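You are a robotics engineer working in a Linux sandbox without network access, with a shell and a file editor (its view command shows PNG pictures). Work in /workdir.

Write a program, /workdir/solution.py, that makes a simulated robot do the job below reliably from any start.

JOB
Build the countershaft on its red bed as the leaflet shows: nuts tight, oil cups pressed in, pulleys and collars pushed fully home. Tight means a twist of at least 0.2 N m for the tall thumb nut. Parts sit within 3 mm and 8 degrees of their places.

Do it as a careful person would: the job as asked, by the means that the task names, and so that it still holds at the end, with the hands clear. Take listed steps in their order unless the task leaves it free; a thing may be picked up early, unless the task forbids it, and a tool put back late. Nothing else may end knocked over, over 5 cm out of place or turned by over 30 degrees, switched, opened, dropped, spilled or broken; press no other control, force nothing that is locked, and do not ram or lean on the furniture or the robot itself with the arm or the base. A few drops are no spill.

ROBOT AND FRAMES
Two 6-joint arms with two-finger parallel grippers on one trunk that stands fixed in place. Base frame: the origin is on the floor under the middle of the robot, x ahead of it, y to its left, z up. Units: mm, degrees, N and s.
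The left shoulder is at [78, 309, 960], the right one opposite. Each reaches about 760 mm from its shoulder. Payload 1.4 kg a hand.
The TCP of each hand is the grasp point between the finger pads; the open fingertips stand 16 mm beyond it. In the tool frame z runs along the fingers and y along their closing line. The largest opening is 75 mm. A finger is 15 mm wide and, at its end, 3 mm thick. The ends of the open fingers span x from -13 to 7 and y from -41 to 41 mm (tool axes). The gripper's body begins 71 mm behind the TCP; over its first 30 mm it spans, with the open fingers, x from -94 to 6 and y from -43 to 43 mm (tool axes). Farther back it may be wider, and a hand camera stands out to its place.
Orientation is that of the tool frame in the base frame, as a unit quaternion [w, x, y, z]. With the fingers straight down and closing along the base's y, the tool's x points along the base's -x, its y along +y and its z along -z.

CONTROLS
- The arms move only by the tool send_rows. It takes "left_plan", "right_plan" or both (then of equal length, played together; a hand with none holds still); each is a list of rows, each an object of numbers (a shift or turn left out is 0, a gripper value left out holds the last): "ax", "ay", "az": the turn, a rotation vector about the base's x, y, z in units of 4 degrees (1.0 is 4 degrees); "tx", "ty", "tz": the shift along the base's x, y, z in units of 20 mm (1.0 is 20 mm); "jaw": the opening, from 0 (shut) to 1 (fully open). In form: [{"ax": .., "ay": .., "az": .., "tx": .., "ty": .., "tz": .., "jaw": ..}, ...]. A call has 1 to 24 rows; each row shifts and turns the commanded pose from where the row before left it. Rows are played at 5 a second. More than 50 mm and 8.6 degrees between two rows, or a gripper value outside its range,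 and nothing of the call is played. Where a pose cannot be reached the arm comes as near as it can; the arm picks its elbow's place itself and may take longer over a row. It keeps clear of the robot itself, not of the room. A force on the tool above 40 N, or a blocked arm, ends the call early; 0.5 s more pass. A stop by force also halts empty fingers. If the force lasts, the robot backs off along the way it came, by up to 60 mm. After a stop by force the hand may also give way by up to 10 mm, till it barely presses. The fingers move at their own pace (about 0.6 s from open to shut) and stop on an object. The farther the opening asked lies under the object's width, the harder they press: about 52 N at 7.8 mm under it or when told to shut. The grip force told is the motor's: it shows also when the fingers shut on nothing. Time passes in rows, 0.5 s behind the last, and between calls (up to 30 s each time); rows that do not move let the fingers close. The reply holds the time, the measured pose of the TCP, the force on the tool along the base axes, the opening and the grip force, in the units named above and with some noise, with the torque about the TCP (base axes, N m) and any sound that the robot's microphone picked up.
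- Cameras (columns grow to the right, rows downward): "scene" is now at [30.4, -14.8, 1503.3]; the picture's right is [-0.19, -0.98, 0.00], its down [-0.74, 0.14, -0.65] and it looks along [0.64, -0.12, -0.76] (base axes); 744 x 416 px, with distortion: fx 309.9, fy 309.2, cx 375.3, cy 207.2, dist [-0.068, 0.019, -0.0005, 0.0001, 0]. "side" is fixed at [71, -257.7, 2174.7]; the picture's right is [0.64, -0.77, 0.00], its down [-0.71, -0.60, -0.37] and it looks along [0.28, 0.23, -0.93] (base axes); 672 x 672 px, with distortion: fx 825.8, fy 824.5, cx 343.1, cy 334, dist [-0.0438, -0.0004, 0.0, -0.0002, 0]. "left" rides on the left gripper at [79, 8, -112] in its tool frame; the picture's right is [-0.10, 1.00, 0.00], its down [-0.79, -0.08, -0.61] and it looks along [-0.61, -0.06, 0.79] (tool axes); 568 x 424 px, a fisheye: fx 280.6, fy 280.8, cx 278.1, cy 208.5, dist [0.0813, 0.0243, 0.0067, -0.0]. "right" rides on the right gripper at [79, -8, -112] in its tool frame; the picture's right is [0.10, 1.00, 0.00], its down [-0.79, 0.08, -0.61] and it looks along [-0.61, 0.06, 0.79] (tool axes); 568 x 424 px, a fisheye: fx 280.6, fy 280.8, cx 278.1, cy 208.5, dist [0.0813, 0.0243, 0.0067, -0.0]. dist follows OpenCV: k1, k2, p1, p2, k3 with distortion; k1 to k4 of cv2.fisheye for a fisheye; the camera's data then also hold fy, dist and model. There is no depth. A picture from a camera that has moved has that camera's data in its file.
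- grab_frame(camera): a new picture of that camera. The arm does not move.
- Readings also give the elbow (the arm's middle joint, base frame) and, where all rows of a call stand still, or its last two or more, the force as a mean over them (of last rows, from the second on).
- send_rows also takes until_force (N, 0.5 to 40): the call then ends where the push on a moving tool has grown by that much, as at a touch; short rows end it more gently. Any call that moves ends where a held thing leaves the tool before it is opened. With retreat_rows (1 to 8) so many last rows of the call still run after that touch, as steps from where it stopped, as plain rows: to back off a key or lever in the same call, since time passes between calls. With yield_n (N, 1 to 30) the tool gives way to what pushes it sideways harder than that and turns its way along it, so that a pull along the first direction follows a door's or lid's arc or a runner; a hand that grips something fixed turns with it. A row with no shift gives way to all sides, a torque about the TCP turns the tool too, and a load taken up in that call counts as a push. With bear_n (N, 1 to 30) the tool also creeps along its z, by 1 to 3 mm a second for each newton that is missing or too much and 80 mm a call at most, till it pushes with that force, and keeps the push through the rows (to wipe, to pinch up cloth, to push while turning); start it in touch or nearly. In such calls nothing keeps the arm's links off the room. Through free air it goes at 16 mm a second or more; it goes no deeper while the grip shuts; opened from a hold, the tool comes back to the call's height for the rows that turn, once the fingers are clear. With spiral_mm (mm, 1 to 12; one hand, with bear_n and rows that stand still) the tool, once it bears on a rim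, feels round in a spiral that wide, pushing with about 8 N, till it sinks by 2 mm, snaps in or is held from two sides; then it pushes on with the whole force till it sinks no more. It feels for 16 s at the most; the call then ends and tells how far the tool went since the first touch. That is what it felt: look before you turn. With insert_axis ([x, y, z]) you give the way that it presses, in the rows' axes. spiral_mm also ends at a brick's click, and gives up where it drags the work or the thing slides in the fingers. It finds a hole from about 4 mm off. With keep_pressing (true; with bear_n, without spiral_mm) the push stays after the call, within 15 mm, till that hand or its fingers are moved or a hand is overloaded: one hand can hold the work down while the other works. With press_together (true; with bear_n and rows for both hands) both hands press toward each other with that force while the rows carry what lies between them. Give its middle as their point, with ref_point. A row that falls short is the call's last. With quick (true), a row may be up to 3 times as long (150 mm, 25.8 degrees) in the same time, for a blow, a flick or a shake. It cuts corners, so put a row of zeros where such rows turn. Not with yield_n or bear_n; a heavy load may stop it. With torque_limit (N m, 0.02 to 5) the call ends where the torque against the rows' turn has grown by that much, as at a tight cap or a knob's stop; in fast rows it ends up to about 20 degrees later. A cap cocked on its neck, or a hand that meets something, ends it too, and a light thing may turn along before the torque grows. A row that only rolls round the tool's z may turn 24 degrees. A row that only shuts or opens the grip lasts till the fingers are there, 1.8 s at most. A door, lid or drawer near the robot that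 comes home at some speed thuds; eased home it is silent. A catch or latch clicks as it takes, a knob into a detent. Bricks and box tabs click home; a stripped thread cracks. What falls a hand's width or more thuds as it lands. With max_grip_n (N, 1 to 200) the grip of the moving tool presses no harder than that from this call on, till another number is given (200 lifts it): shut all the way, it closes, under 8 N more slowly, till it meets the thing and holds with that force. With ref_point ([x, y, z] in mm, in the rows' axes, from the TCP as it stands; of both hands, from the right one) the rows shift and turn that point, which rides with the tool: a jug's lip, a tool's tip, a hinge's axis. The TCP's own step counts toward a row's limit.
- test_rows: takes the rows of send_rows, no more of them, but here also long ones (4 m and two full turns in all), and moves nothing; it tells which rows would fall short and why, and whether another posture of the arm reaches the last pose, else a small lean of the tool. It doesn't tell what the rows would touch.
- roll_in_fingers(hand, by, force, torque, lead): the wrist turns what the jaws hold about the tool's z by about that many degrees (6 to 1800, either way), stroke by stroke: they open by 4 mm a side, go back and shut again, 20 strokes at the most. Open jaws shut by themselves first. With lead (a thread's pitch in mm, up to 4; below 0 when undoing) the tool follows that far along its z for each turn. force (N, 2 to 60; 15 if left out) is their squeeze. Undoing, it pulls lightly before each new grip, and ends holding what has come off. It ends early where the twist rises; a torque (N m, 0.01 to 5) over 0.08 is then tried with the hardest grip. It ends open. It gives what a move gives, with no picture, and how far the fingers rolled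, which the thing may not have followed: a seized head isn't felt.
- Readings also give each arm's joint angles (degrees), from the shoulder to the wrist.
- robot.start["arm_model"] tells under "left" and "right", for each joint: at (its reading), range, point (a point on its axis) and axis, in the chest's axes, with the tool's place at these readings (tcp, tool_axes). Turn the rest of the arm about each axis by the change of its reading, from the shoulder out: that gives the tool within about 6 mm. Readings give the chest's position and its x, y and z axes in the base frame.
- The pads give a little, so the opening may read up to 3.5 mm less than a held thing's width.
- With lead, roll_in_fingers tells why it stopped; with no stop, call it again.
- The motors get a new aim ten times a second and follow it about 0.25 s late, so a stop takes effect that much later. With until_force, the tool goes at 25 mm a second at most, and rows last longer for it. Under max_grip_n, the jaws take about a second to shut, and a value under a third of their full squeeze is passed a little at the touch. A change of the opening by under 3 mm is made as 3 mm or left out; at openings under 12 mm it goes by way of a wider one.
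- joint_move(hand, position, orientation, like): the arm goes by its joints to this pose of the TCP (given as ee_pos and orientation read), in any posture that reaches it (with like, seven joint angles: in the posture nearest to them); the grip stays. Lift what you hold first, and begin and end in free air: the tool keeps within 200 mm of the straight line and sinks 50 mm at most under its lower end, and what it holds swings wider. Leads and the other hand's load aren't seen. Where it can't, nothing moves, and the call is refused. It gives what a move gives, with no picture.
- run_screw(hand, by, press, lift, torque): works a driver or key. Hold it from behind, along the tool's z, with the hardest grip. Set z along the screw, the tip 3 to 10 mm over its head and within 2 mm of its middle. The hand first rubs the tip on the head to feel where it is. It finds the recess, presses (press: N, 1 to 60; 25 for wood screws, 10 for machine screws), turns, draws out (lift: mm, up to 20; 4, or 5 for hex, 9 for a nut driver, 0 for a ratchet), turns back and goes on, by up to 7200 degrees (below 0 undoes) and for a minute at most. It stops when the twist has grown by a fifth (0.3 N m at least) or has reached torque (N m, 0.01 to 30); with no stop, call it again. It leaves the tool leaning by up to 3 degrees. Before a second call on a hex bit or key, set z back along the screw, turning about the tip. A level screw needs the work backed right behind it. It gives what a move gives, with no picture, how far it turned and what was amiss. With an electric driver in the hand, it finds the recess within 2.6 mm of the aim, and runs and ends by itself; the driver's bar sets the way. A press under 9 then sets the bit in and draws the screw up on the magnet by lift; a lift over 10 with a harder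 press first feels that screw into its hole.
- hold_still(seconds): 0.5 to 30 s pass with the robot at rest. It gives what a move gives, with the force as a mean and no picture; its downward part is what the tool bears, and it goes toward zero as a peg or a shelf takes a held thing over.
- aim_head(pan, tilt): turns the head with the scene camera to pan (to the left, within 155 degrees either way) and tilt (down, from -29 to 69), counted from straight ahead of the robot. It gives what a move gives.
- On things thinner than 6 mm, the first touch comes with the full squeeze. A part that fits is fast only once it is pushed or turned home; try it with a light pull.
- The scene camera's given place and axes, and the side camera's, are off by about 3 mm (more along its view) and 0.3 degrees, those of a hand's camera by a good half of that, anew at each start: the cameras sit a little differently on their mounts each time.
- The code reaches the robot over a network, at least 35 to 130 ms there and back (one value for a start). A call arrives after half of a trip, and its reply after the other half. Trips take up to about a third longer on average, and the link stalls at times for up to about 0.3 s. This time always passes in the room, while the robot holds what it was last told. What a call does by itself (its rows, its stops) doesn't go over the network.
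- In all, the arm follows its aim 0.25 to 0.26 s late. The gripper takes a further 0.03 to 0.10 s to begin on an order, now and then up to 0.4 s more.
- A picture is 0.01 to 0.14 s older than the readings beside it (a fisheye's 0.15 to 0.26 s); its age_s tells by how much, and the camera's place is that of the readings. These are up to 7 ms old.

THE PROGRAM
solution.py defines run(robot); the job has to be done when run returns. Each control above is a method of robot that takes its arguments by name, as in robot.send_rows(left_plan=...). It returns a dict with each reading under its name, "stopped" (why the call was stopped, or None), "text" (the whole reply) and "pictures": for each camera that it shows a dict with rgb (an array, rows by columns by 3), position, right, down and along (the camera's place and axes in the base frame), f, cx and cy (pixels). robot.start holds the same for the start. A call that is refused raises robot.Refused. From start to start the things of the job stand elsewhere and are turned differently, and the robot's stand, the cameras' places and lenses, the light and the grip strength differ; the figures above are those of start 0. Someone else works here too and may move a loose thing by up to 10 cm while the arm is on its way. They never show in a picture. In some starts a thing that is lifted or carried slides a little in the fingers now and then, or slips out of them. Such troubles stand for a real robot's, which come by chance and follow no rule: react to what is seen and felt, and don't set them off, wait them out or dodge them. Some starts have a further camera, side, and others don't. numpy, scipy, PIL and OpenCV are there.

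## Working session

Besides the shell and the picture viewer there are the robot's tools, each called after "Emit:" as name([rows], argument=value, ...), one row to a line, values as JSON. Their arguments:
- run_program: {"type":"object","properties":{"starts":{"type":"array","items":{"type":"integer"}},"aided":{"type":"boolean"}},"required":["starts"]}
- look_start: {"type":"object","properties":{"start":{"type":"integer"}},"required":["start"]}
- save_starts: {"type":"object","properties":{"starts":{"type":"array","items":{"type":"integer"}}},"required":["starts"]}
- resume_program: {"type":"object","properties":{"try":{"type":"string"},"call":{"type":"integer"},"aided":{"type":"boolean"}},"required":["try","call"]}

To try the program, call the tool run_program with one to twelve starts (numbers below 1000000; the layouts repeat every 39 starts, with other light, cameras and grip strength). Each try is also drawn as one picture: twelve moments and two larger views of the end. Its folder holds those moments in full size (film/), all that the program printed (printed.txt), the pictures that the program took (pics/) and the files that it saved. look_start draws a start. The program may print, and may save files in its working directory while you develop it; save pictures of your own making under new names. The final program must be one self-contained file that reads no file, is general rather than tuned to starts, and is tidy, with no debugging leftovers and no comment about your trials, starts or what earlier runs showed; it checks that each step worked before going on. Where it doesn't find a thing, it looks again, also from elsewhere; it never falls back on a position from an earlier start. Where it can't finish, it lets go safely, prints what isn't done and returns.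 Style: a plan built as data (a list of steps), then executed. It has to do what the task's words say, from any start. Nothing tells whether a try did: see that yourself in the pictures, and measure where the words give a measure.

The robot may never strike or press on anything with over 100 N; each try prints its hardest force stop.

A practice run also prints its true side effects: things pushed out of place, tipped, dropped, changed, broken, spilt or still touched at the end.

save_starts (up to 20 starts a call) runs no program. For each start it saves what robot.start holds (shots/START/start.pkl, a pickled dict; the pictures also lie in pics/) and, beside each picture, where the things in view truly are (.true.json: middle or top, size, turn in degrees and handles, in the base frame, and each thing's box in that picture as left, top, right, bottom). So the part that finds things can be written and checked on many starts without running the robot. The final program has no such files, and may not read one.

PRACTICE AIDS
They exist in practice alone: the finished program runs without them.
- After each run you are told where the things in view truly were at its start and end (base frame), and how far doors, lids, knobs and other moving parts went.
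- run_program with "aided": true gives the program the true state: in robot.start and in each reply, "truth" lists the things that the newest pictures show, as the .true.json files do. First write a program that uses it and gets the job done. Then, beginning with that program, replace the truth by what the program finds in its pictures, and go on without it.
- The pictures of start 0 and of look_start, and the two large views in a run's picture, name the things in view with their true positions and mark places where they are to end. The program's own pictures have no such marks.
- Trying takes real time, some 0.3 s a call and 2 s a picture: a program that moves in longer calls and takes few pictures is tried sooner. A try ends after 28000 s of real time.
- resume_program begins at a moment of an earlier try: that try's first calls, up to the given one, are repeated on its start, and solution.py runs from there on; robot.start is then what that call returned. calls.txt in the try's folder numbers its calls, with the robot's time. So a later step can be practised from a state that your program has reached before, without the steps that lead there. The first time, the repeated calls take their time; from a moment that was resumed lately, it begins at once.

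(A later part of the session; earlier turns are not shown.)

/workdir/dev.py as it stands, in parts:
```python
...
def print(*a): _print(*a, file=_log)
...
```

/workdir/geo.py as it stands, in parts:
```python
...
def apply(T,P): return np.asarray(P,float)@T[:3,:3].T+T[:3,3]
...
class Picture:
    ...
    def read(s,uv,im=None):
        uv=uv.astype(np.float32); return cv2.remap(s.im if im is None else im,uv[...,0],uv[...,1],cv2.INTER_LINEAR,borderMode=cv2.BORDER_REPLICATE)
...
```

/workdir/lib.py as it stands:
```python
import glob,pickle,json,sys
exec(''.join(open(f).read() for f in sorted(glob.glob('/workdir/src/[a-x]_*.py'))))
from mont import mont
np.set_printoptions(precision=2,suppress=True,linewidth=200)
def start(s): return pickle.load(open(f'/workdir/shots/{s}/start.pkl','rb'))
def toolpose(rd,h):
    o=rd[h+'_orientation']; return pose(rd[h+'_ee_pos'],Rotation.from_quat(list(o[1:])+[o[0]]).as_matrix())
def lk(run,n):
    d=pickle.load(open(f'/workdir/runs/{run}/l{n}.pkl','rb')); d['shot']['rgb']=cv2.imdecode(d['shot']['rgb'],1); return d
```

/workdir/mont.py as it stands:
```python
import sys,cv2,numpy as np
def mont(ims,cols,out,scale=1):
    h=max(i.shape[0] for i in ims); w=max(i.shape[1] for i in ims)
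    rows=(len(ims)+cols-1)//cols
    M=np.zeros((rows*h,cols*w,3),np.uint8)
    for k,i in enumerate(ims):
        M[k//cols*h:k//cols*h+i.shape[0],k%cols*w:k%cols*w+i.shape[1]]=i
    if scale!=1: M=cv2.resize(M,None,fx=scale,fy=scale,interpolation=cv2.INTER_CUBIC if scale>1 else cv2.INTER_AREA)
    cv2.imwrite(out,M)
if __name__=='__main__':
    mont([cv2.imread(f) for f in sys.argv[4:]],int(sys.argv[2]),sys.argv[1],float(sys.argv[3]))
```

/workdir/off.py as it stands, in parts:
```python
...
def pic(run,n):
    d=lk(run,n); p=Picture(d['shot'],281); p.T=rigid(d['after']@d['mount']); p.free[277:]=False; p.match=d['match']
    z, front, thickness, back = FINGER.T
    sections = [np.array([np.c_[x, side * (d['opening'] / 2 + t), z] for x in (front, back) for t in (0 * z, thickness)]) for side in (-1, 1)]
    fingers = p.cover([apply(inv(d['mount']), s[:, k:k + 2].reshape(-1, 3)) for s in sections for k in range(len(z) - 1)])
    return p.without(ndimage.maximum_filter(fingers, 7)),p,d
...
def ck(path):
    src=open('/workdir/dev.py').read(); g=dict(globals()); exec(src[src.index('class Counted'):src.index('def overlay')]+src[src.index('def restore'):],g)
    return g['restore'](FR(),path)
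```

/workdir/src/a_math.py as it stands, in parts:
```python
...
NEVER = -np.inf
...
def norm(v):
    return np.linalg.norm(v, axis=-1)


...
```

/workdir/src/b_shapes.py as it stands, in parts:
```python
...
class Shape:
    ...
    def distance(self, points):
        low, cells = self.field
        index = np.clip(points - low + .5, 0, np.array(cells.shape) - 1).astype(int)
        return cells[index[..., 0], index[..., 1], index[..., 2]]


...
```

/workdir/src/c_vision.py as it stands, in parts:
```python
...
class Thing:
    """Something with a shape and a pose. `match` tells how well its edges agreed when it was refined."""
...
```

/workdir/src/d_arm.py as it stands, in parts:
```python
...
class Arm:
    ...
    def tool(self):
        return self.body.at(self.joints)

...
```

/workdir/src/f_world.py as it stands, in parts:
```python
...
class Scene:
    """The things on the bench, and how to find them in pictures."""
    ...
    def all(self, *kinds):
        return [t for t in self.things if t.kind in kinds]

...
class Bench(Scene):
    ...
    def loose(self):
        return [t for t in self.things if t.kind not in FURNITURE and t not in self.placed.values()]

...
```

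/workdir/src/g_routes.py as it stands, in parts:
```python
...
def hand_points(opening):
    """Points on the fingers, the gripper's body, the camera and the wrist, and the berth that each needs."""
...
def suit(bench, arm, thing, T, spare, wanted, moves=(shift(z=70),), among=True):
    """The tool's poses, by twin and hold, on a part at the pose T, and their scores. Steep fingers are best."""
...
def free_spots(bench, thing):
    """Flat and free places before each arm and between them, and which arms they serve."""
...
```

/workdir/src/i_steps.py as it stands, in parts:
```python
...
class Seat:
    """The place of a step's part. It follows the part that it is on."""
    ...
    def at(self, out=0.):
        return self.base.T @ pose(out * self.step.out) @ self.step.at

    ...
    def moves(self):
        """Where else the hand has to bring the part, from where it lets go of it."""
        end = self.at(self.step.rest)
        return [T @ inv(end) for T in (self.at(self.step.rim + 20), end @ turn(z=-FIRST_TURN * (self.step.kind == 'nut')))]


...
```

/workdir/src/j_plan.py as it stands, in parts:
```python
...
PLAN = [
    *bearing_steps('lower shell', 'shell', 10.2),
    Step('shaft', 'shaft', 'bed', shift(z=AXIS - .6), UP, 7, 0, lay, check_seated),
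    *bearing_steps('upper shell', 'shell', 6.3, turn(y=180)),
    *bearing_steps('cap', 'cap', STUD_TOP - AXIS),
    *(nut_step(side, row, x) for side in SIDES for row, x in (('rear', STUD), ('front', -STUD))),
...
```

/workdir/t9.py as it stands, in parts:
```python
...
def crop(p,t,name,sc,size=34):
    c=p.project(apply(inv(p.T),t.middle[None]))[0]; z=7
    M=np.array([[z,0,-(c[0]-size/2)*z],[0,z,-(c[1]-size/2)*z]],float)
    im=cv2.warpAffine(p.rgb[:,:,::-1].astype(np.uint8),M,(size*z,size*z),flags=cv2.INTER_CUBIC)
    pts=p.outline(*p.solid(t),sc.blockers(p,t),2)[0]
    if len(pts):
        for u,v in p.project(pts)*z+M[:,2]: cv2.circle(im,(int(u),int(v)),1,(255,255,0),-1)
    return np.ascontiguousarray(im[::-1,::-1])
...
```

View /workdir/v/m.jpg

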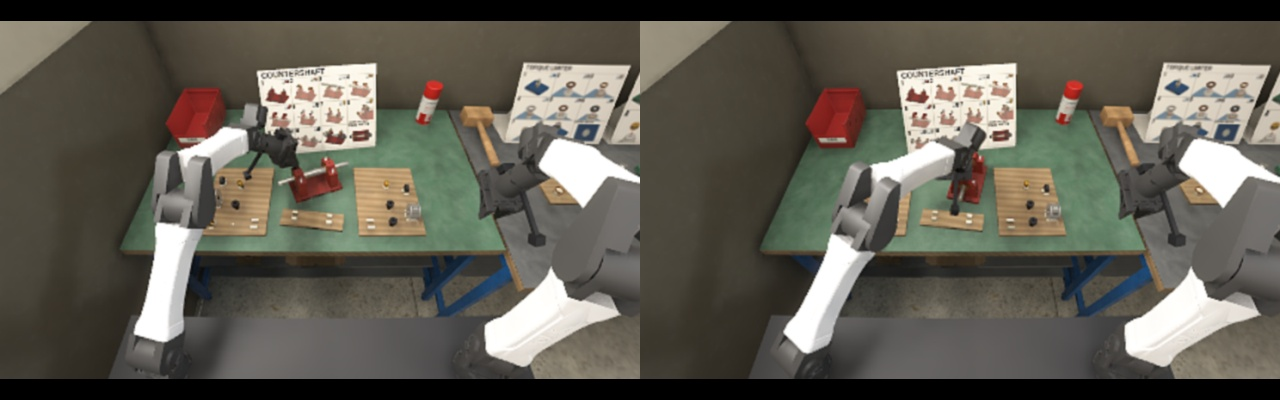

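```bash
cd /workdir; cat > ctx.sh <<'E'
#!/bin/bash
# ctx.sh run call [lines]
grep -B${3:-14} "CHECKPOINT t$2 " /workdir/runs/$1/log.txt | grep -v "^    cand\|furniture\|^    fit\|CHECKPOINT" | sed 's/ \+/ /g' | cut -c1-150; echo
E
chmod +x ctx.sh; ./ctx.sh 037_start0 93 6; ./ctx.sh 037_start5 159 16; ./ctx.sh 037_start5 189 14; ./ctx.sh 037_start30 205 12;  ./ctx.sh 037_start30 776 8; python3 - <<'E'
from off import *
for r,c in ((0,93),(5,189),(5,217),(30,205),(30,237),(30,776),(18,218)):
    b=ck(f'runs/037_start{r}/t{c}.ck'); a=b.busy; P,be=hand_points(a.opening); dd=b.distance(apply(a.tool,P))
    print(r,c,a.q,a.order-a.q-a.sag,a.opening,a.tool[:3,3],a.held and a.held.kind,dd.min(),P[dd.argmin()])
E
```

```text
 grip 0.52 0.51 [ 0. -0.2 0. 0. -0. 0.1]
 held 0.52 [-0.2 -0.1 -0.1 -0.1 -0. 0.1] true-est [ 0.8 -0.3 0.1] 0
 look 30 c90 l m0.73 d [ 0.5 -0.1 -0. 0. -0. 0.1] p 1.0
 grip 0.52 0.52 [ 0. -0. -0.1 0. -0.1 0. ]
 held 0.52 [ 0. -0.1 -0.2 -0.2 -0. 0. ] true-est [0.4 0.1 0.4] 1
shaft: something is in the way of the left arm

 laid [ 0.81 -2.29 -0.55 0.15 0.46 0.26]
 look 40 c143 l m0.67 d [ 0.2 0. 0.6 0.1 -0. -0.1] p -1.0
 gauge shell 0.67 0.56 [ 0.18 -1.57 -0.51 -0.34 -1.15 -0.06]
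== right upper shell right score -12.6 [ 530.93 -154.46 760.25] z [ 0.78 0. -0.63] [ 0.68 -0.38 -0.63] stop None c 143 t 220.1
 look 41 c147 r m0.67 d [1.2 0.3 0. 0.3 0.1 0.4] p -0.8
 found 0.71 [-0.4 0.2 0. -0. 0. 0.7] 0.72 [ 0.2 0.2 0. -0. -0. 0.5]
 look 42 c149 r m0.71 d [ 0.6 -0.2 -0.2 -0. -0. 0.1] p -1.0
 take shell True [ 0.1 -1.2 -0. -0.1 -0.1 -0.4] c 154
 look 43 c156 r m0.71 d [-0.2 0.3 -0.1 0. 0. 0.1] p -0.7
 opening 34.4 53.8 off [ 0.6 -0.1 -0.1 0.3 0. 0.2]
 held 0.65 [ 0.2 0.1 0. 0.1 -0. -0. ] true-est [-0.1 -0.8 0.6] 180
 look 44 c158 r m0.73 d [-0.4 -0.4 -0.4 -0. -0.1 -0.1] p -1.0
 grip 0.74 0.69 [ 2.8 0.1 -0.5 0. 10.2 0. ]
 held 0.74 [ 0.1 0. 0.1 0.1 -0.5 -0. ] true-est [ 0. -0.6 0.6] 180
right upper shell: the right arm cannot reach [588. -7. 867.]

 look 46 c177 r m0.79 d [ 0.5 -0.2 -0.8 -0. -0.1 0.1] p 1.0
== right upper shell right score -14.7 [ 532.97 -154.57 759.82] z [ 0.81 0.01 -0.59] [ 0.71 -0.4 -0.59] stop None c 177 t 267.6
 look 47 c179 r m0.68 d [-0.6 0. 0.4 0.1 0.1 -0. ] p 1.0
 found 0.62 [ 0.6 0.1 0.1 -0. -0. -0.8] 0.69 [ 2.1 0.2 0.1 0. -0. -1.2]
 look 48 c181 r m0.69 d [ 0.4 -0. -0. -0.1 0.1 -0. ] p -1.0
 take shell True [ 1. -0.8 0.4 -0. 0.1 -0.1] c 183
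 look 49 c185 r m0.69 d [ 0.5 -0.3 -0.3 0. 0. 0. ] p -1.0
 opening 34.6 54.7 off [-1.4 -0.9 0. 0.1 0. 0.1]
 held 0.51 [ 0.1 0.1 0.1 0. -0.2 0. ] true-est [-1. -0.9 0.8] 180
 look 50 c187 r m0.75 d [-1.1 0.1 -1.5 -0. -0. -0. ] p -1.0
 grip 0.69 0.7 [-1. 0. 0.3 -0. 2.1 0. ]
 held 0.69 [-0.1 0.1 -0.1 0. 0.6 -0. ] true-est [-1.3 -0.7 1.5] 180
right upper shell: something is in the way of the right arm

== left cap right score -10.6 [ 617.89 -149.13 764.45] z [ 0.78 0. -0.63] [ 0.77 0.09 -0.63] stop None c 189 t 280.3
 look 48 c193 r m0.72 d [-0.3 0.1 -0.4 0.1 -0.1 -0.1] p -1.0
 found 0.84 [ 0.1 -0. 0.1 -0. -0.1 -0.1] 0.84 [ 0.1 -0. 0.1 -0. -0.1 -0.1]
 look 49 c195 r m0.72 d [ 0.2 0.1 0.7 0. -0. -0.1] p -1.0
 take cap True [-0.4 1.3 -0.9 0.2 0.3 0.1] c 199
 look 50 c201 r m0.70 d [-0.4 0.9 -0.6 -0.1 0. -0. ] p -0.5
 opening 27.8 58.6 off [ 0.5 1. -0.1 -0.1 0.2 0. ]
 held 0.74 [ 0.1 0.1 0.1 0. -0.2 0.1] true-est [-0.9 0.7 0.3] 0
 look 51 c203 r m0.70 d [ 0.2 -0.3 0.3 0. -0. 0.1] p -0.7
 grip 0.75 0.74 [ 0.8 -0. 0.1 0. -0.3 0. ]
 held 0.75 [ 0. -0. 0.2 0.1 -0.1 0.1] true-est [-1. 0.6 0.4] 2
left cap: something is in the way of the right arm

 grip 0.78 0.78 [ 0.8 -0. -1.3 0. 0.2 -0. ]
 held 0.78 [-0. 0. -0.1 -0. -0. -0. ] true-est [-0.5 -0.3 0.5] 2
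 air 4.7 [0.06 0.01 1.08] [0. 0. 0.]
 look 159 c774 l m0.76 d [-0. 0. -0.1 -0. -0.1 0. ] p 1.0
 held 0.72 [ 0. 0. 0.1 -0.1 -0. -0. ] true-est [-0.5 0.4 0.3] 3
 peck 0 -15.8 [-0.2 -0.02 0.94] part [-4.58 34.48 0.81 -1.73 -0.37 -0.43]
 slid 44.0 [ 2.81 -48.06 1.6 0.03 -0.18 0.22] [ 0.54 -0.18 1.47 -0.71 0.23 0.59]
left spacer: the left arm cannot reach [583. 148. 848.]

0 93 [ 31.99  58.16  57.78  32.9   89.5  -61.39] [ 0.41  0.15  1.42 -2.21  0.71 -0.4 ] 23.4 [585.09  17.58 831.87] shaft 15.0 [  6.5 -11.7  15.5]
5 189 [ 38.93  66.82  36.49  48.19 136.19  57.2 ] [ 0.32  1.67 -3.02  1.77  1.05  0.61] 34.6 [585.23  -5.95 860.03] shell 15.0 [  6.5 -17.3  15.5]
5 217 [ 38.85  67.2   35.97  48.97 135.6   57.27] [ 0.11  1.28 -2.68  1.51  0.87  0.64] 34.6 [583.71  -4.67 858.02] shell 15.0 [  6.5 -17.3  15.5]
30 205 [ 43.27  67.95  33.9   35.78 115.5   28.09] [ 0.23  1.82 -3.84  1.16  0.88  0.35] 27.8 [557.94 108.08 872.25] cap 15.0 [  6.5 -13.9  15.5]
30 237 [ 43.27  68.78  32.28  36.58 115.24  28.08] [ 0.18  0.94 -2.63  0.61  0.89  0.22] 27.8 [558.06 109.6  872.17] cap 15.0 [  6.5 -13.9  15.5]
30 776 [ 12.17  71.04  30.13  76.32  89.91 110.92] [ 0.26 -0.04  0.11 -0.1   0.21  0.32] 31.6 [583.31 148.36 816.26] None 2.0 [ 6.5  15.8  11.67]
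18 218 [17.02 46.68 63.39 41.59 98.11 16.22] [-0.34 -1.63 -0.54 -0.72 -0.41 -0.49] 27.4 [ 583.72 -154.42  876.37] cap 15.0 [  6.5 -13.7  15.5]
```

```bash
cd /workdir; ./ctx.sh 037_start18 516 8; ./ctx.sh 037_start18 539 30; ./ctx.sh 037_start18 565 34;  ./ctx.sh 037_start18 690 20; grep "T tall" runs/037_start18/log.txt; grep -c "held thing left" runs/037_*/log.txt
```

```text
 found 0.77 [-0.2 -0.2 0. -0. 0. 0.1] 0.77 [-0.2 -0.2 0. -0. 0. 0.1]
 look 104 c511 r m0.68 d [ 0.9 -0.6 0.2 -0.1 0.1 -0.2] p 0.1
 take nut True [ 0.2 -0.3 0.7 -0.1 -0.2 -0.1] c 512
 look 105 c514 r m0.66 d [ 0. 0.9 -0.3 0.1 -0. 0.1] p -1.0
 opening 23.7 50.5 off [ 0.6 -0.5 -1.4 0.3 0.1 0.2]
 held 0.65 [ 0.2 0.1 0. -0.2 -0.1 0. ] true-est [ 33.8 -68.9 12.8] 1
 ! send_rows ['stopped in row 6 (right hand): the held thing left the tool; the commanded pose is now the measured one']
right rear nut: stopped in row 6 (right hand): the held thing left the tool; the commanded pose is now the measured one

 look 106 c523 r m0.78 d [-0.6 0.3 -0.3 0.3 -0.4 0.1] p 1.0
 look 107 c525 r m0.74 d [-0. 0.2 -0.1 0. 0.1 0.1] p 1.0
== right rear nut right score -6.7 [ 472.53 -220.63 766.05] z [ 0.5 0.5 -0.71] [ 0.51 0.49 -0.71] stop None c 525 t 956.1
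 look 108 c528 r m0.76 d [-1.2 -0.8 -0.8 -0.1 0.4 -0.1] p -1.0
 found 0.76 [ 0.1 0.1 0. -0. 0. 0.1] 0.75 [ 0.2 0.2 -0. -0. 0. 0.1]
 look 109 c530 r m0.66 d [ 0.4 0.1 -0.2 -0.1 0.2 -0.2] p 1.0
 take nut True [ 0.3 0.6 0.3 -0.1 0. 0. ] c 532
 look 110 c534 r m0.65 d [-0.1 -0. -0.2 -0.1 0.1 -0. ] p 1.0
 opening 23.3 49.7 off [-0.8 -0.1 0.1 0. 0. -0.1]
 held 0.71 [ 0.1 0.2 0. -0. 0. 0. ] true-est [ 32.8 -68.8 12.8] 1
 look 111 c536 r m0.74 d [-0.5 -0.7 0.1 0.1 -0.2 0. ] p 1.0
 grip 0.7 0.71 [ 0. 0. -0. 0. 0.2 -0. ]
 held 0.70 [-0. -0. -0. -0.1 0.2 0. ] true-est [ 32. -68.7 -18.2] 1
 ! send_rows ['heard: thud', 'stopped in row 9 (right hand): the held thing left the tool; the commanded pose is now the measured one']
right rear nut: stopped in row 9 (right hand): the held thing left the tool; the commanded pose is now the measured one

== right rear nut right score -7.2 [ 537.17 -221.19 766.05] z [ 0.35 0.61 -0.71] [ 0.51 0.49 -0.71] stop None c 548 t 995.8
 look 114 c551 r m0.68 d [-1.4 -0.4 -0.5 -0. 0.1 -0.1] p -1.0
 found 0.0 [0. 0. 0. 0. 0. 0.] 0.0 [ -7. -7. 0. -0. 0. -12.]
right rear nut: the nut is no longer where it was
 look 115 c559 r m0.72 d [ 0.6 0.2 1.2 0.1 -0.1 -0.1] p 0.7
 look 116 c561 r m0.74 d [ 0.3 0.4 -0.1 -0. -0. 0.1] p 0.8
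== right rear nut right score -8.8 [ 537.37 -221.42 766.05] z [ 0.36 0.61 -0.71] [ 0.51 0.49 -0.71] stop None c 561 t 1022.6
 look 117 c565 r m0.69 d [-0.7 -0.4 -1.3 -0.1 0.1 0. ] p -1.0
 found 0.0 [0. 0. 0. 0. 0. 0.] 0.0 [ -7. -7. 0. 0. -0. -12.]
right rear nut: the nut is no longer where it was

 twist [0.04, -0.09, 0.3] 49.5
 twist [0.03, 0.02, 0.31] 49.9
 twist [0.03, -0.05, 0.29] 50.2
 look 134 c681 r m0.65 d [-0.1 -0.3 -0.4 -0.1 0.1 -0.1] p -1.0
 gauge nut 0.6 0.6 [ 0.08 0.01 -0.33 -0.78 -0.86 0.01]
 twist [0.01, 0.08, 0.3] 50.5
 look 135 c685 r m0.70 d [ 0.2 1.1 -0.2 0. 0.1 0.2] p -1.0
 gauge nut 0.64 0.65 [-0.15 -0.14 -0.03 0.17 0.01 -0.03]
right front nut: no hand can take the nut to its place
right front nut: no hand can take the nut to its place

  T tall thumb nut [-30.8  55.   92. ] 12.0 0
  T tall thumb nut [29.4 54.9 92. ] 12.0 0
runs/037_start0/log.txt:0
runs/037_start1/log.txt:0
runs/037_start11/log.txt:0
runs/037_start18/log.txt:4
runs/037_start25/log.txt:2
runs/037_start30/log.txt:0
runs/037_start5/log.txt:0
runs/037_start7/log.txt:0
```

```bash
cd /workdir; python3 - <<'E'
from off import *
b=ck('runs/037_start18/t690.ck')
for t in b.loose():
    if t.kind=='nut':
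        print(t.middle,t.T[:3,:3])
        for a in b.arms.values():
            for sp in (14,7):
                p,s=suit(b,a,t,t.T,sp,4); print('  ',a.hand,sp,s.max(),np.nonzero(s.max(0)>NEVER)[0]%72*5-180)
seat=Seat(b,PLAN[10])
for a in b.arms.values():
    p,s=suit(b,a,b.all('nut')[0],seat.at(seat.step.rest),4,2,seat.moves()); print(' end',a.hand,np.nonzero(s.max(0)>NEVER)[0]%72*5-180)
print(list(free_spots(b,t)))
E
grep -n "cand nut\|gone" runs/037_start18/log.txt | tail -12; python3 mont.py v/m.jpg 2 .45 runs/037_start18/o11[2345].jpg
```

```text
[598.28 -62.14 754.55] [[ 0.01 -1.    0.  ]
 [-1.   -0.01  0.  ]
 [-0.   -0.   -1.  ]]
   left 14 -inf []
   left 7 -inf []
   right 14 -inf []
   right 7 -inf []
 end left [35 40 45 50 55 60 65 35 40 45 50 55 60 65]
 end right [35 40 45 50 55 60 65 35 40 45 50 55 60 65]
[(array([525. , 234. , 751.5]), [<lib.Arm object at 0x7f6d495b8830>]), (array([535.,  50., 740.]), [<lib.Arm object at 0x7f6d495b8830>, <lib.Arm object at 0x7f6d495034d0>]), (array([ 525. , -176. ,  751.5]), [<lib.Arm object at 0x7f6d495034d0>])]
419:    cand nut 0.79 [ 559.6 -231.7  758.7] [0.11 0.8  0.59] 0.07 
435:    cand nut 1.55 [ 537.3 -221.4  766.1] [-0.  0.  1.] 0 taken
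436:    cand nut 1.55 [ 537.1 -221.2  766.1] [ 0. -0.  1.] 0 
437:    cand nut 1.48 [ 537.  -221.2  766.3] [ 0. -0.  1.] 0.07 
438:    cand nut 1.48 [ 537.  -221.2  766.3] [ 0. -0.  1.] 0.07 
439:    cand nut 1.09 [ 544.8 -223.9  769.4] [0.2  0.86 0.47] 0.07 
440:    cand nut 0.87 [ 556.4 -230.5  762.6] [-0.    0.96  0.29] 0 
441:    cand nut 0.84 [ 555.6 -232.3  763.8] [0.02 0.94 0.35] 0.07 
442:    cand nut 0.84 [ 557.9 -230.1  760.1] [0.01 0.85 0.52] 0.07 
443:    cand nut 0.83 [ 556.2 -235.5  763.8] [0. 1. 0.] 0 
444:    cand nut 0.83 [ 555.9 -232.5  764.2] [-0.03  0.94  0.33] 0.07 
445:    cand nut 0.83 [ 555.9 -235.8  763.8] [-0.  1.  0.] 0 
```

View /workdir/v/m.jpg

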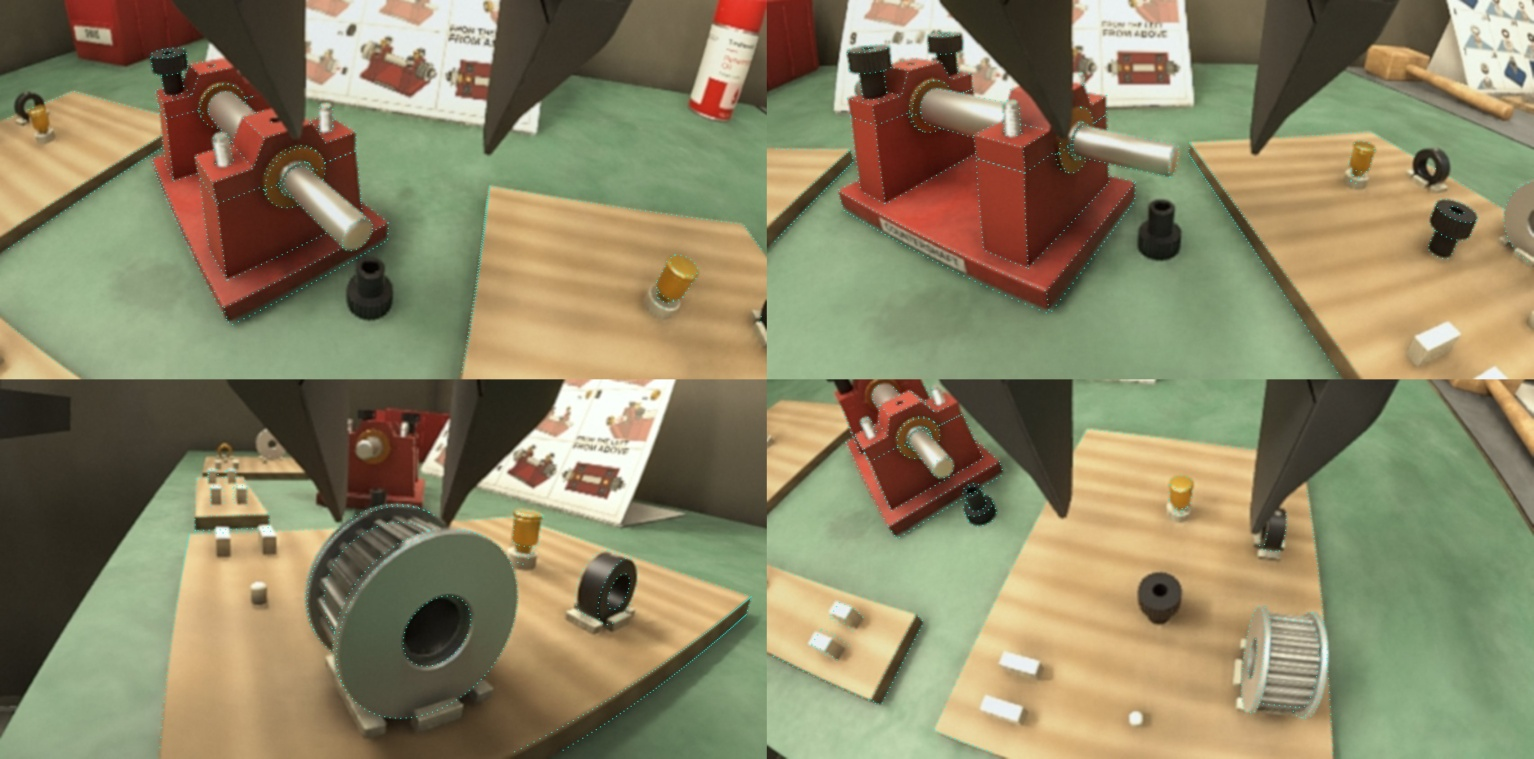

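```bash
cd /workdir; ./ctx.sh 037_start5 924 130 | egrep "==|air|peck|held" | awk '/held/{h=$0; next} {print $0 (/peck/? "  |" substr(h,1,10) substr(h,index(h,"true")) :"")}' | sed 's/part \[[^]]*\]//' | cut -c1-130; ./ctx.sh 037_start5 1041 9; ./ctx.sh 037_start7 623 5;
```

```text
== left oil cup left score -6.4 [616.94 278.06 768.8 ] z [ 0.7 -0.11 -0.71] [ 0.69 -0.17 -0.71] stop None c 803 t 1505.2
 air 4.7 [ 0.2 -0.09 -0. ] [0. 0. 0.]
 peck 0 -5.4 [ 0.18 -0.05 -0. ]   | held 0.31true-est [-0.8 0.4 -0. ] 2
== right oil cup right score -6.1 [ 616.68 -222.41 768.8 ] z [ 0.29 0.65 -0.71] [ 0.34 0.62 -0.71] stop None c 829 t 1544.7
 air 0.0 [ 0.25 -0.27 -0. ] [0. 0. 0.]
 peck 0 -0.4 [4.08 1.11 0. ]   | held 0.42true-est [ -2.9 -0.6 -27.9] 0
 air 0.8 [-4.05 -2.11 -0. ] [0. 0. 0.]
 air 3.3 [0.67 0.04 0. ] [0. 0. 0.]
 peck 2 -0.3 [3.75 1.81 0. ]   | held 0.43true-est [ -2.5 -1.1 -27.9] 0
 air 3.0 [-2.25 -1.12 -0. ] [ 0.5 -0.04 -0. ]
 air 4.3 [0.67 0.47 0. ] [ 0.5 -0.04 -0. ]
 peck 4 -0.3 [2.55 0.42 0. ]   | held 0.47true-est [ -1.4 0.4 -28. ] 0
 air 0.3 [-1.58 -1.18 -0. ] [-0.56 -0.43 0. ]
 peck 5 -0.3 [0.51 0.25 0. ]   | held 0.46true-est [ 0.7 0.6 -28. ] 0
 air 2.4 [-3.22 -0.34 -0. ] [0.15 0.85 0. ]
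 air 5.8 [0.82 1.29 0. ] [0.15 0.85 0. ]
 peck 7 -0.4 [2.34 2.44 0. ]   | held 0.48true-est [ -1.1 -1.6 -27.9] 0
 air -1.2 [-2.65 -3.49 -0. ] [ 0.54 -0.84 -0. ]
 air 1.9 [ 0.9 -1.13 -0. ] [ 0.54 -0.84 -0. ]
 peck 9 -0.4 [3.27 0.45 0. ]   | held 0.45true-est [ -2.1 0.5 -27.9] 0
 air 2.4 [-2.82 -0.43 -0. ] [-1.08 0.29 0. ]
 peck 10 -0.5 [1.27 2.42 0. ]   | held 0.45true-est [ -0. -1.5 -27.8] 0
 air 2.7 [-3.92 -1.49 -0.01] [ 1.09 0.56 -0. ]
 air 2.7 [0.64 0.11 0. ] [ 1.09 0.56 -0. ]
 peck 12 -0.4 [3.85 1.71 0.01]   | held 0.45true-est [ -2.7 -0.8 -27.8] 0
 air -0.8 [-1.79 -1.33 -0. ] [-0.45 -1.24 -0. ]
 peck 13 -0.5 [2.29 0.71 0. ]   | held 0.47true-est [ -0.9 0.3 -27.7] 0
 air 2.8 [-4.18 -2.36 -0.01] [-0.54 1.31 0. ]
 air 3.7 [-1.84 1.56 -0. ] [-0.54 1.31 0. ]
 peck 15 -0.6 [0.89 2.69 0. ]   | held 0.46true-est [ 0.3 -1.8 -27.7] 0
 gauge oil cup 0.68 0.71 [-0.13 0.03 0.69 -0.44 0.17 -0.01]
== left spacer left score -4.8 [465.63 345.84 764.77] z [ 0. -0. -1.] [ 0.67 -0.38 -0.64] stop None c 1031 t 1833.7
 look 208 c1034 l m0.74 d [ 0.2 -1.7 1.1 -0.2 -0.2 -0. ] p 1.0
 found 0.69 [-0.1 -0. -0. -0. -0. 0.3] 0.69 [-0.1 -0. -0. -0. -0. 0.3]
 look 209 c1036 l m0.70 d [-0.2 -0.2 -0.7 -0.2 -0. -0. ] p -1.0
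 take spacer True [-0.9 -0.2 0.5 -0.1 0.3 0. ] c 1039
 look 210 c1041 l m0.70 d [-0.3 0.6 -0.1 -0. -0. 0. ] p -1.0
left spacer: the fingers missed the spacer

== left oil cup left score -6.1 [617.09 281.25 768.8 ] z [ 0.57 -0.42 -0.71] [ 0.58 -0.4 -0.7 ] stop None c 619 t 1256.5
 look 121 c623 l m0.68 d [ 0. 0.6 -0.8 0.1 -0.4 0.3] p 0.8
 found 0.35 [-0. -0.9 0. -0. -0. -0. ] 0.0 [ 7. 5. 0. -0. 0. 9.]
left oil cup: the oil cup is no longer where it was
```

```bash
cd /workdir; cat > pk.sh <<'E'
#!/bin/bash
# pk.sh run call : pecks of the attempt that ended in that trouble
awk -v c="CHECKPOINT $2 " '/^==/{b=""} {b=b $0 "\n"} index($0,c){printf "%s", b; exit}' /workdir/runs/$1/log.txt | sed 's/ \+/ /g' | egrep "^==|air|peck|held|slid|^[a-z]" | awk '/^ held/{h=$0; next} /^ air/{printf "%s", substr($0,1,index($0,"]")); next} {print $0 (/peck/? "  |" substr(h,6,5) substr(h,index(h,"true")+8) :"")}' | sed 's/part \[[^]]*\]//; s/\([0-9]\.[0-9]\)[0-9]/\1/g' | cut -c1-200; echo
E
chmod +x pk.sh; ./pk.sh 037_start5 t1214; ./pk.sh 037_start5 t1381; ./pk.sh 037_start7 t811;  ./pk.sh 037_start7 t1016; ./pk.sh 037_start7 t1049
```

```text
== left collar left score -6.3 [636.1 345.4 767.0] z [ 0.5 0. -0.8] [ 0.6 -0.3 -0.6] stop None c 1193 t 2074.9
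left collar: the collar has shifted too far in the fingers

== right collar right score -4.7 [ 600.2 -291.2 767.0] z [ 0.3 0. -0.9] [ 0.4 -0.2 -0.8] stop None c 1270 t 2181.6
 air 2.8 [ 0.5 -0.2 0.8] peck 0 -2.6 [-0.2 0.1 0.5]   | 0.5 [ 1.4 -0.1 0.3] 12
 air 3.8 [-0.3 0.2 0.4] peck 1 -2.5 [ 0.2 -0.1 0.6]   | 0.5 [1.2 0.1 0.2] 12
 air 4.8 [ 0.6 -0.3 -0.4] peck 2 2.9 [ 2.0 -1.1 -0.7]   | 0.6 [1.2 0.6 0.4] 12
 air 3.7 [-1.9 1.1 -0.4] air 3.9 [-0.1 0.0 -0.3] peck 4 -2.5 [-0.1 0.0 0.2]   | 0.5 [1.6 0.7 0.5] 12
 air 3.6 [-0.1 0.0 1.0] peck 5 -2.5 [ 0.1 -0.0 0.3]   | 0.5 [ 1.4 -0.1 0.4] 11
 air 3.1 [-0.5 0.3 -0.5] peck 6 -2.5 [ 0.3 -0.1 0.3]   | 0.5 [ 1.3 -0.1 0.4] 12
 air 3.6 [-1.2 0.7 -0.3] peck 7 -2.5 [-0.1 0.0 0.1]   | 0.6 [0.7 0.6 0.6] 12
 air 4.1 [ 0.5 -0.2 0.6] peck 8 -2.5 [ 0.2 -0.1 0.2]   | 0.5 [ 1.4 -0.2 0.5] 12
 air 4.1 [ 0.0 -0.0 -0.6] peck 9 3.1 [ 0.3 -0.1 -2.8]   | 0.5 [1.1 0.6 0.4] 11
 air 2.9 [-1.4 0.8 2.3] peck 10 -0.3 [-1.6 0.9 2.1]   | 0.5 [1.5 0.5 0.4] 12
 air 5.1 [ 0.4 -0.2 -0.6] peck 11 -2.4 [ 0.4 -0.2 0.2 ]   | 0.5 [ 1.3 -0.1 0.4] 11
 air 3.4 [-0.5 0.3 0.5] peck 12 -2.4 [ 0.1 -0.1 -0.0]   | 0.5 [1.6 0.6 0.7] 12
 air 3.6 [ 0.3 -0.1 0.6] peck 13 -2.4 [ 0.5 -0.3 0.2 ]   | 0.6 [ 1.3 -0.1 0.4] 11
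 air 3.1 [ 0.3 -0.2 -0.1] peck 14 3.0 [ 0.0 -0.0 -2.9]   | 0.6 [1.4 0.3 0.5] 12
 air 3.0 [-1.1 0.6 2.9] peck 15 -2.4 [ 0.0 -0.0 0.0]   | 0.5 [0.8 0.6 0.6] 12
right collar: the collar does not go in

== right flanged pulley right score -2.7 [ 501.6 -287.6 778.4] z [ 0.0 0. -1. ] [ 0.4 -0.1 -0.9] stop None c 777 t 1484.6
 air 3.5 [-2.8 1.0 -0.4 ] air 4.9 [-0.6 0.2 -1.0] air 3.9 [ 1.4 -0.5 0.2 ] air 3.6 [ 0.0 -0.0 -0.1] peck 3 -5.5 [ 0.0 -0.0 1.0]   | 0.6 [1. 1. 0.2] 21
 slid 0.0 [-2.1 -4.2 1.4 -0.0 0.4 -0.2] [ 4.9 -1.7 -3.7 -17.7 -12.9 3.5]
right flanged pulley: the flanged pulley sticks on the end of the shaft

== right collar right score -3.9 [ 602.3 -288.2 767.0] z [ 0.3 0. -0.9] [ 0.4 -0.1 -0.8] stop None c 921 t 1688.7
 air 1.9 [-0.1 0.0 -0.3] peck 0 -3.4 [ 0.8 -0.3 -0.1]   | 0.5 [0.4 0.7 0.5] 8
 air 4.1 [-1.0 0.3 -1.0] air 3.5 [-0.4 0.1 1.7 ] air 3.8 [-0.6 0.2 -0.0] peck 3 -3.6 [ 0.8 -0.3 -0.2]   | 0.4 [0.4 0.6 0.5] 8
 air 2.7 [-1.0 0.4 0.7 ] air 4.8 [ 1.2 -0.4 -0.6 ] peck 5 -3.2 [ 1.2 -0.4 0.0]   | 0.5 [0.1 1.3 0.3] 8
 air 5.8 [-1.1 0.4 -1.6] peck 6 -3.8 [ 0.8 -0.3 -0.2]   | 0.4 [0.3 0.6 0.6] 8
 air 3.6 [-0.4 0.1 0.0] peck 7 -4.8 [ 0.9 -0.3 -0.2]   | 0.4 [-0.1 0.6 0.6] 8
 air 4.2 [-1.1 0.4 -0.1] peck 8 -4.8 [ 0.6 -0.2 -0.2]   | 0.4 [0.3 1.5 0.6] 8
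 air 3.5 [-1.5 0.5 -0.5 ] peck 9 -3.4 [ 0.4 -0.1 -0.2]   | 0.4 [0. 0.7 0.6] 8
 air 4.4 [-2.0 0.7 0.5] air 5.7 [ 0.5 -0.2 1.3] peck 11 -3.4 [ 0.9 -0.3 -0.0]   | 0.5 [0.6 0.8 0.4] 8
 air 3.9 [-0.0 0.0 -0.9] peck 12 -3.5 [ 0.5 -0.2 -0.2]   | 0.4 [-0.2 0.7 0.6] 8
 air 2.7 [-0.8 0.3 0.9] peck 13 -3.4 [ 0.4 -0.1 -0.2]   | 0.5 [-0.1 0.6 0.6] 8
 air 2.9 [-0.9 0.3 0.6] air 4.2 [ 0.7 -0.2 -1.2] peck 15 -3.4 [ 0.8 -0.3 -0.1]   | 0.4 [0.6 0.8 0.5] 8
right collar: the collar does not go in

== right collar right score -4.4 [ 602.3 -288.8 766.7] z [ 0.3 -0.0 -0.9] [ 0.4 -0.1 -0.8] stop None c 1034 t 1844.1
right collar: the collar has shifted too far in the fingers
```

```bash
cd /workdir; cat > t.py <<'E'
from t9 import *
import re,glob
for f in sorted(glob.glob('runs/03[67]_*/log.txt')):
    run=f.split('/')[1]; L=open(f).read()
    for part in L.split('== ')[1:]:
        name=' '.join(part.split()[:2])
        if not any(k in name for k in ('collar','flanged','vee')): continue
        pk=re.findall(r'peck \d+ (\S+)',part)
        ns=[int(x) for x in re.findall(r'look (\d+)',part[:part.index('peck')] if pk else part)][:6]
        for n in ns[::-1]:
            d=lk(run,n)
            if d['held']: break
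        g=d['held'][1]; print(run,name,n,(g[:3,3]-[0,0,16]).round(1),'axis',np.degrees(g[[0,2],1]).round(1),d['opening'],' '.join(pk))
ims=[]
for run,n in (('037_start5',173),('037_start5',174),('037_start5',270),('037_start7',196),('037_start7',121),('037_start5',210)):
    p,bare,d=pic(run,n); sc=Scene(); sc.things=[Thing(k,T) for k,T,_,_ in d['things']]
    t=Thing(d['held'][0],d['after']@d['held'][1]) if d['held'] else min(sc.all('oil cup','spacer'),key=lambda t:norm(t.middle-d['after'][:3,3]))
    ims.append(cv2.resize(crop(bare,t,'',sc,100),None,fx=.45,fy=.45)); print(d['opening'])
cv2.imwrite('v/m.jpg',np.hstack(ims))
E
python3 t.py
```

```text
036_start22 left vee 158 [-0.5  0.1 10.8] axis [ 0.1 -0. ] 19.8 -18.4
036_start22 right flanged 169 [-0.6 -0.3 10.7] axis [ 0.1 -0.6] 29.8 -14.7
036_start22 left collar 180 [ 2.8  0.1 10.2] axis [-0.3 -0.2] 11.2 -15.5
036_start22 right collar 191 [1.  0.  9.3] axis [-0.1 -0. ] 11.2 -3.0 -3.2
036_start22 right collar 202 [-4.2  0.   1. ] axis [ 42.7 -38.2] 28.5 -5.6
037_start0 left vee 158 [ 0.1  0.1 11.7] axis [-0.2 -0.3] 19.8 -17.1
037_start0 right flanged 168 [-1.2 -0.3 11.3] axis [ 0.1 -0.3] 30.0 -14.2
037_start0 left collar 178 [-2.1 -0.2  9.4] axis [-0.5  0.1] 11.4 -14.4
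037_start0 right collar 188 [-1.4  0.1  9.9] axis [-0.4  0.2] 11.4 -16.5
037_start11 left vee 156 [-0.   0.2  9.4] axis [ 0.2 -0.3] 19.9 -18.8
037_start11 right flanged 166 [ 1.1 -0.2 10. ] axis [ 0.1 -0.4] 30.0 -13.9
037_start11 left collar 176 [ 0.5 -0.2 10.1] axis [-0.5  0.2] 11.2 -14.5
037_start11 right collar 186 [-1.2 -0.  11. ] axis [-0.4 -0.3] 11.2 -13.1
037_start5 left vee 228 [ 1.5 -0.1 10.7] axis [0.1 0. ] 19.8 -11.4
037_start5 right flanged 238 [-2.3  0.  10.2] axis [ 0.  -0.4] 29.8 -15.0
037_start5 left collar 248 [-5.4 -0.4  7.7] axis [-0.5  0.3] 11.4 
037_start5 left collar 255 [1.7 0.1 9.3] axis [-0.3 -0.3] 11.2 -13.7
037_start5 right collar 265 [-2.7 -0.   8.8] axis [-0.3 -0.2] 11.4 -2.6 -2.5 2.9 -2.5 -2.5 -2.5 -2.5 -2.5 3.1 -0.3 -2.4 -2.4 -2.4 3.0 -2.4
037_start5 right collar 292 [-1.4  0.5 11.2] axis [-0.5  0.1] 11.0 -16.1
037_start7 left vee 153 [-1.5 -0.2 10.4] axis [0.  0.1] 19.8 -20.6
037_start7 right flanged 163 [-6.8 -0.1  8.7] axis [ 0.2 -0.3] 29.9 -5.5
037_start7 right flanged 171 [ 1.8 -0.1  9. ] axis [ 0.4 -0.1] 29.9 -13.7
037_start7 left collar 181 [0.3 0.  9.3] axis [-0.2 -0.2] 11.4 -6.6
037_start7 right collar 191 [-0.7  0.2  9.5] axis [-0.4  0.1] 11.4 -3.4 -3.6 -3.2 -3.8 -4.8 -4.8 -3.4 -3.4 -3.5 -3.4 -3.4
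037_start7 right collar 213 [-2.4  0.3  7.6] axis [-0.4  0.2] 11.4 
037_start7 right collar 220 [-0.7 -0.1  9.9] axis [-0.6 -0.4] 11.4 -12.1
16.0
16.0
11.4
11.4
30.1
31.2
```

View /workdir/v/m.jpg

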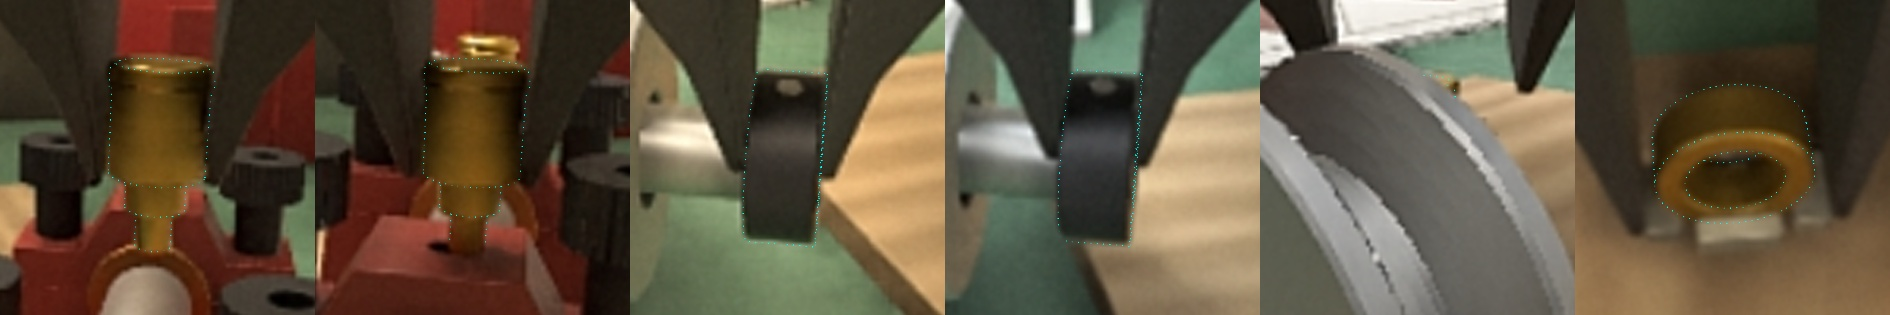

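```bash
cd /workdir; cat > st.py <<'E'
import re,glob,sys,collections,numpy as np
S=collections.defaultdict(list); J=[]; M=[]; G=collections.defaultdict(list); Fd=collections.defaultdict(list)
for f in sorted(sum((glob.glob(f'runs/{r}_*/log.txt') for r in sys.argv[1:]),[])):
    L=open(f).read()
    for part in L.split('== ')[1:]:
        name=re.match(r'(.*) (left|right) score',part).group(1); name=re.sub('left |right |rear |front ','',name)
        S[name].append(len(re.findall(r'peck \d+',part)))
    for n,m,d in re.findall(r'look (\d+) c\d+ . m(\S+) d \[(.*?)\]',L):
        d=np.array(d.split(),float)
        if int(n)>12: J.append((round(float(np.linalg.norm(d[:3])),1),f.split('/')[1][9:],int(n))); M.append((float(m),f.split('/')[1][9:],int(n)))
    for k,a,b in re.findall(r'gauge ([a-z ]+) ([\d.]+) ([\d.]+)',L): G[k].append(max(float(a),float(b)))
for k,v in S.items(): print(k,' '.join(map(str,sorted(v))))
print('jumps',sorted(J)[::-1][:8]); print('matches',sorted(M)[:10]); print({k:sorted(v)[:4] for k,v in G.items()})
E
python3 st.py 037; grep -h "twist" runs/037_start{0,5,7,11,30}/log.txt | awk '{gsub(/]/,"",$4); printf "%d ", $4*100}' | cut -c1-900
```

```text
lower shell 1 1 1 1 1 1 1 1 1 1 1 1 1 1 1 2
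shaft 0 1 1 1 1 1 1 1 1
upper shell 0 0 0 0 0 0 0 1 1 1 1 1 1 1 1 1 1 1 1 1 1 1 1
cap 0 0 0 0 0 0 0 1 1 1 1 1 1 1 1 1 1 1 1 1 1 1 1
nut 0 0 0 0 1 1 1 1 1 1 1 1 1 1 1 1 1 1 1 1 1 1 1 1 1 1 1 1 1 1 2
oil cup 0 1 1 1 1 1 1 1 3 7 8 10
spacer 0 1 1 1 1 1
vee pulley 1 1 1 1
flanged pulley 1 1 1 1 1
collar 0 0 1 1 1 1 1 1 1 1 11 15
jumps [(11.9, '25', 24), (10.3, '25', 110), (9.4, '25', 116), (9.4, '25', 115), (9.4, '25', 105), (9.1, '25', 117), (9.0, '25', 114), (8.0, '25', 113)]
matches [(0.0, '1', 73), (0.0, '25', 108), (0.0, '25', 120), (0.6, '5', 221), (0.6, '5', 222), (0.6, '5', 227), (0.6, '5', 231), (0.61, '5', 18), (0.61, '5', 228), (0.61, '5', 254)]
{'shell': [0.59, 0.61, 0.66, 0.66], 'shaft': [0.59, 0.61, 0.62, 0.66], 'cap': [0.61, 0.62, 0.64, 0.65], 'nut': [0.43, 0.46, 0.47, 0.5], 'oil cup': [0.59, 0.63, 0.65, 0.65], 'spacer': [0.54, 0.56, 0.59, 0.62], 'vee pulley': [0.6, 0.62, 0.65, 0.67], 'flanged pulley': [0.66, 0.68, 0.69, 0.7], 'collar': [0.58, 0.59, 0.6, 0.6]}
4 6 4 3 3 3 4 5 3 16 25 34 28 2 6 4 5 9 33 53 44 41 3 7 -1 3 3 6 4 -1 4 35 19 39 16 5 4 4 3 1 1 6 3 3 2 6 3 3 15 31 28 40 45 5 7 7 5 5 6 18 25 52 19 3 3 2 5 2 2 5 7 6 16 32 47 33 1 5 3 4 1 5 4 9 3 27 35 27 23 4 1 -1 2 3 1 0 3 22 33 28 39 5 4 2 2 5 5 3 3 6 18 24 22 21 6 1 3 4 6 4 7 4 18 17 17 23 0 4 1 7 10 30 24 30 27 -2 6 7 5 3 7 3 6 28 14 24 27 25 5 3 5 3 3 8 5 4 32 19 35 38 7 2 8 1 0 3 5 1 22 23 23 34 1 8 2 5 6 16 24 26 20 7 7 10 3 6 7 3 6 7 22 21 25 17 5 9 6 3 3 6 6 7 12 40 23 21 23 4 3 4 10 30 40 40 20 3 3 0 7 7 32 28 24 31 1 3 5 4 2 3 7 4 27 35 31 40 
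```

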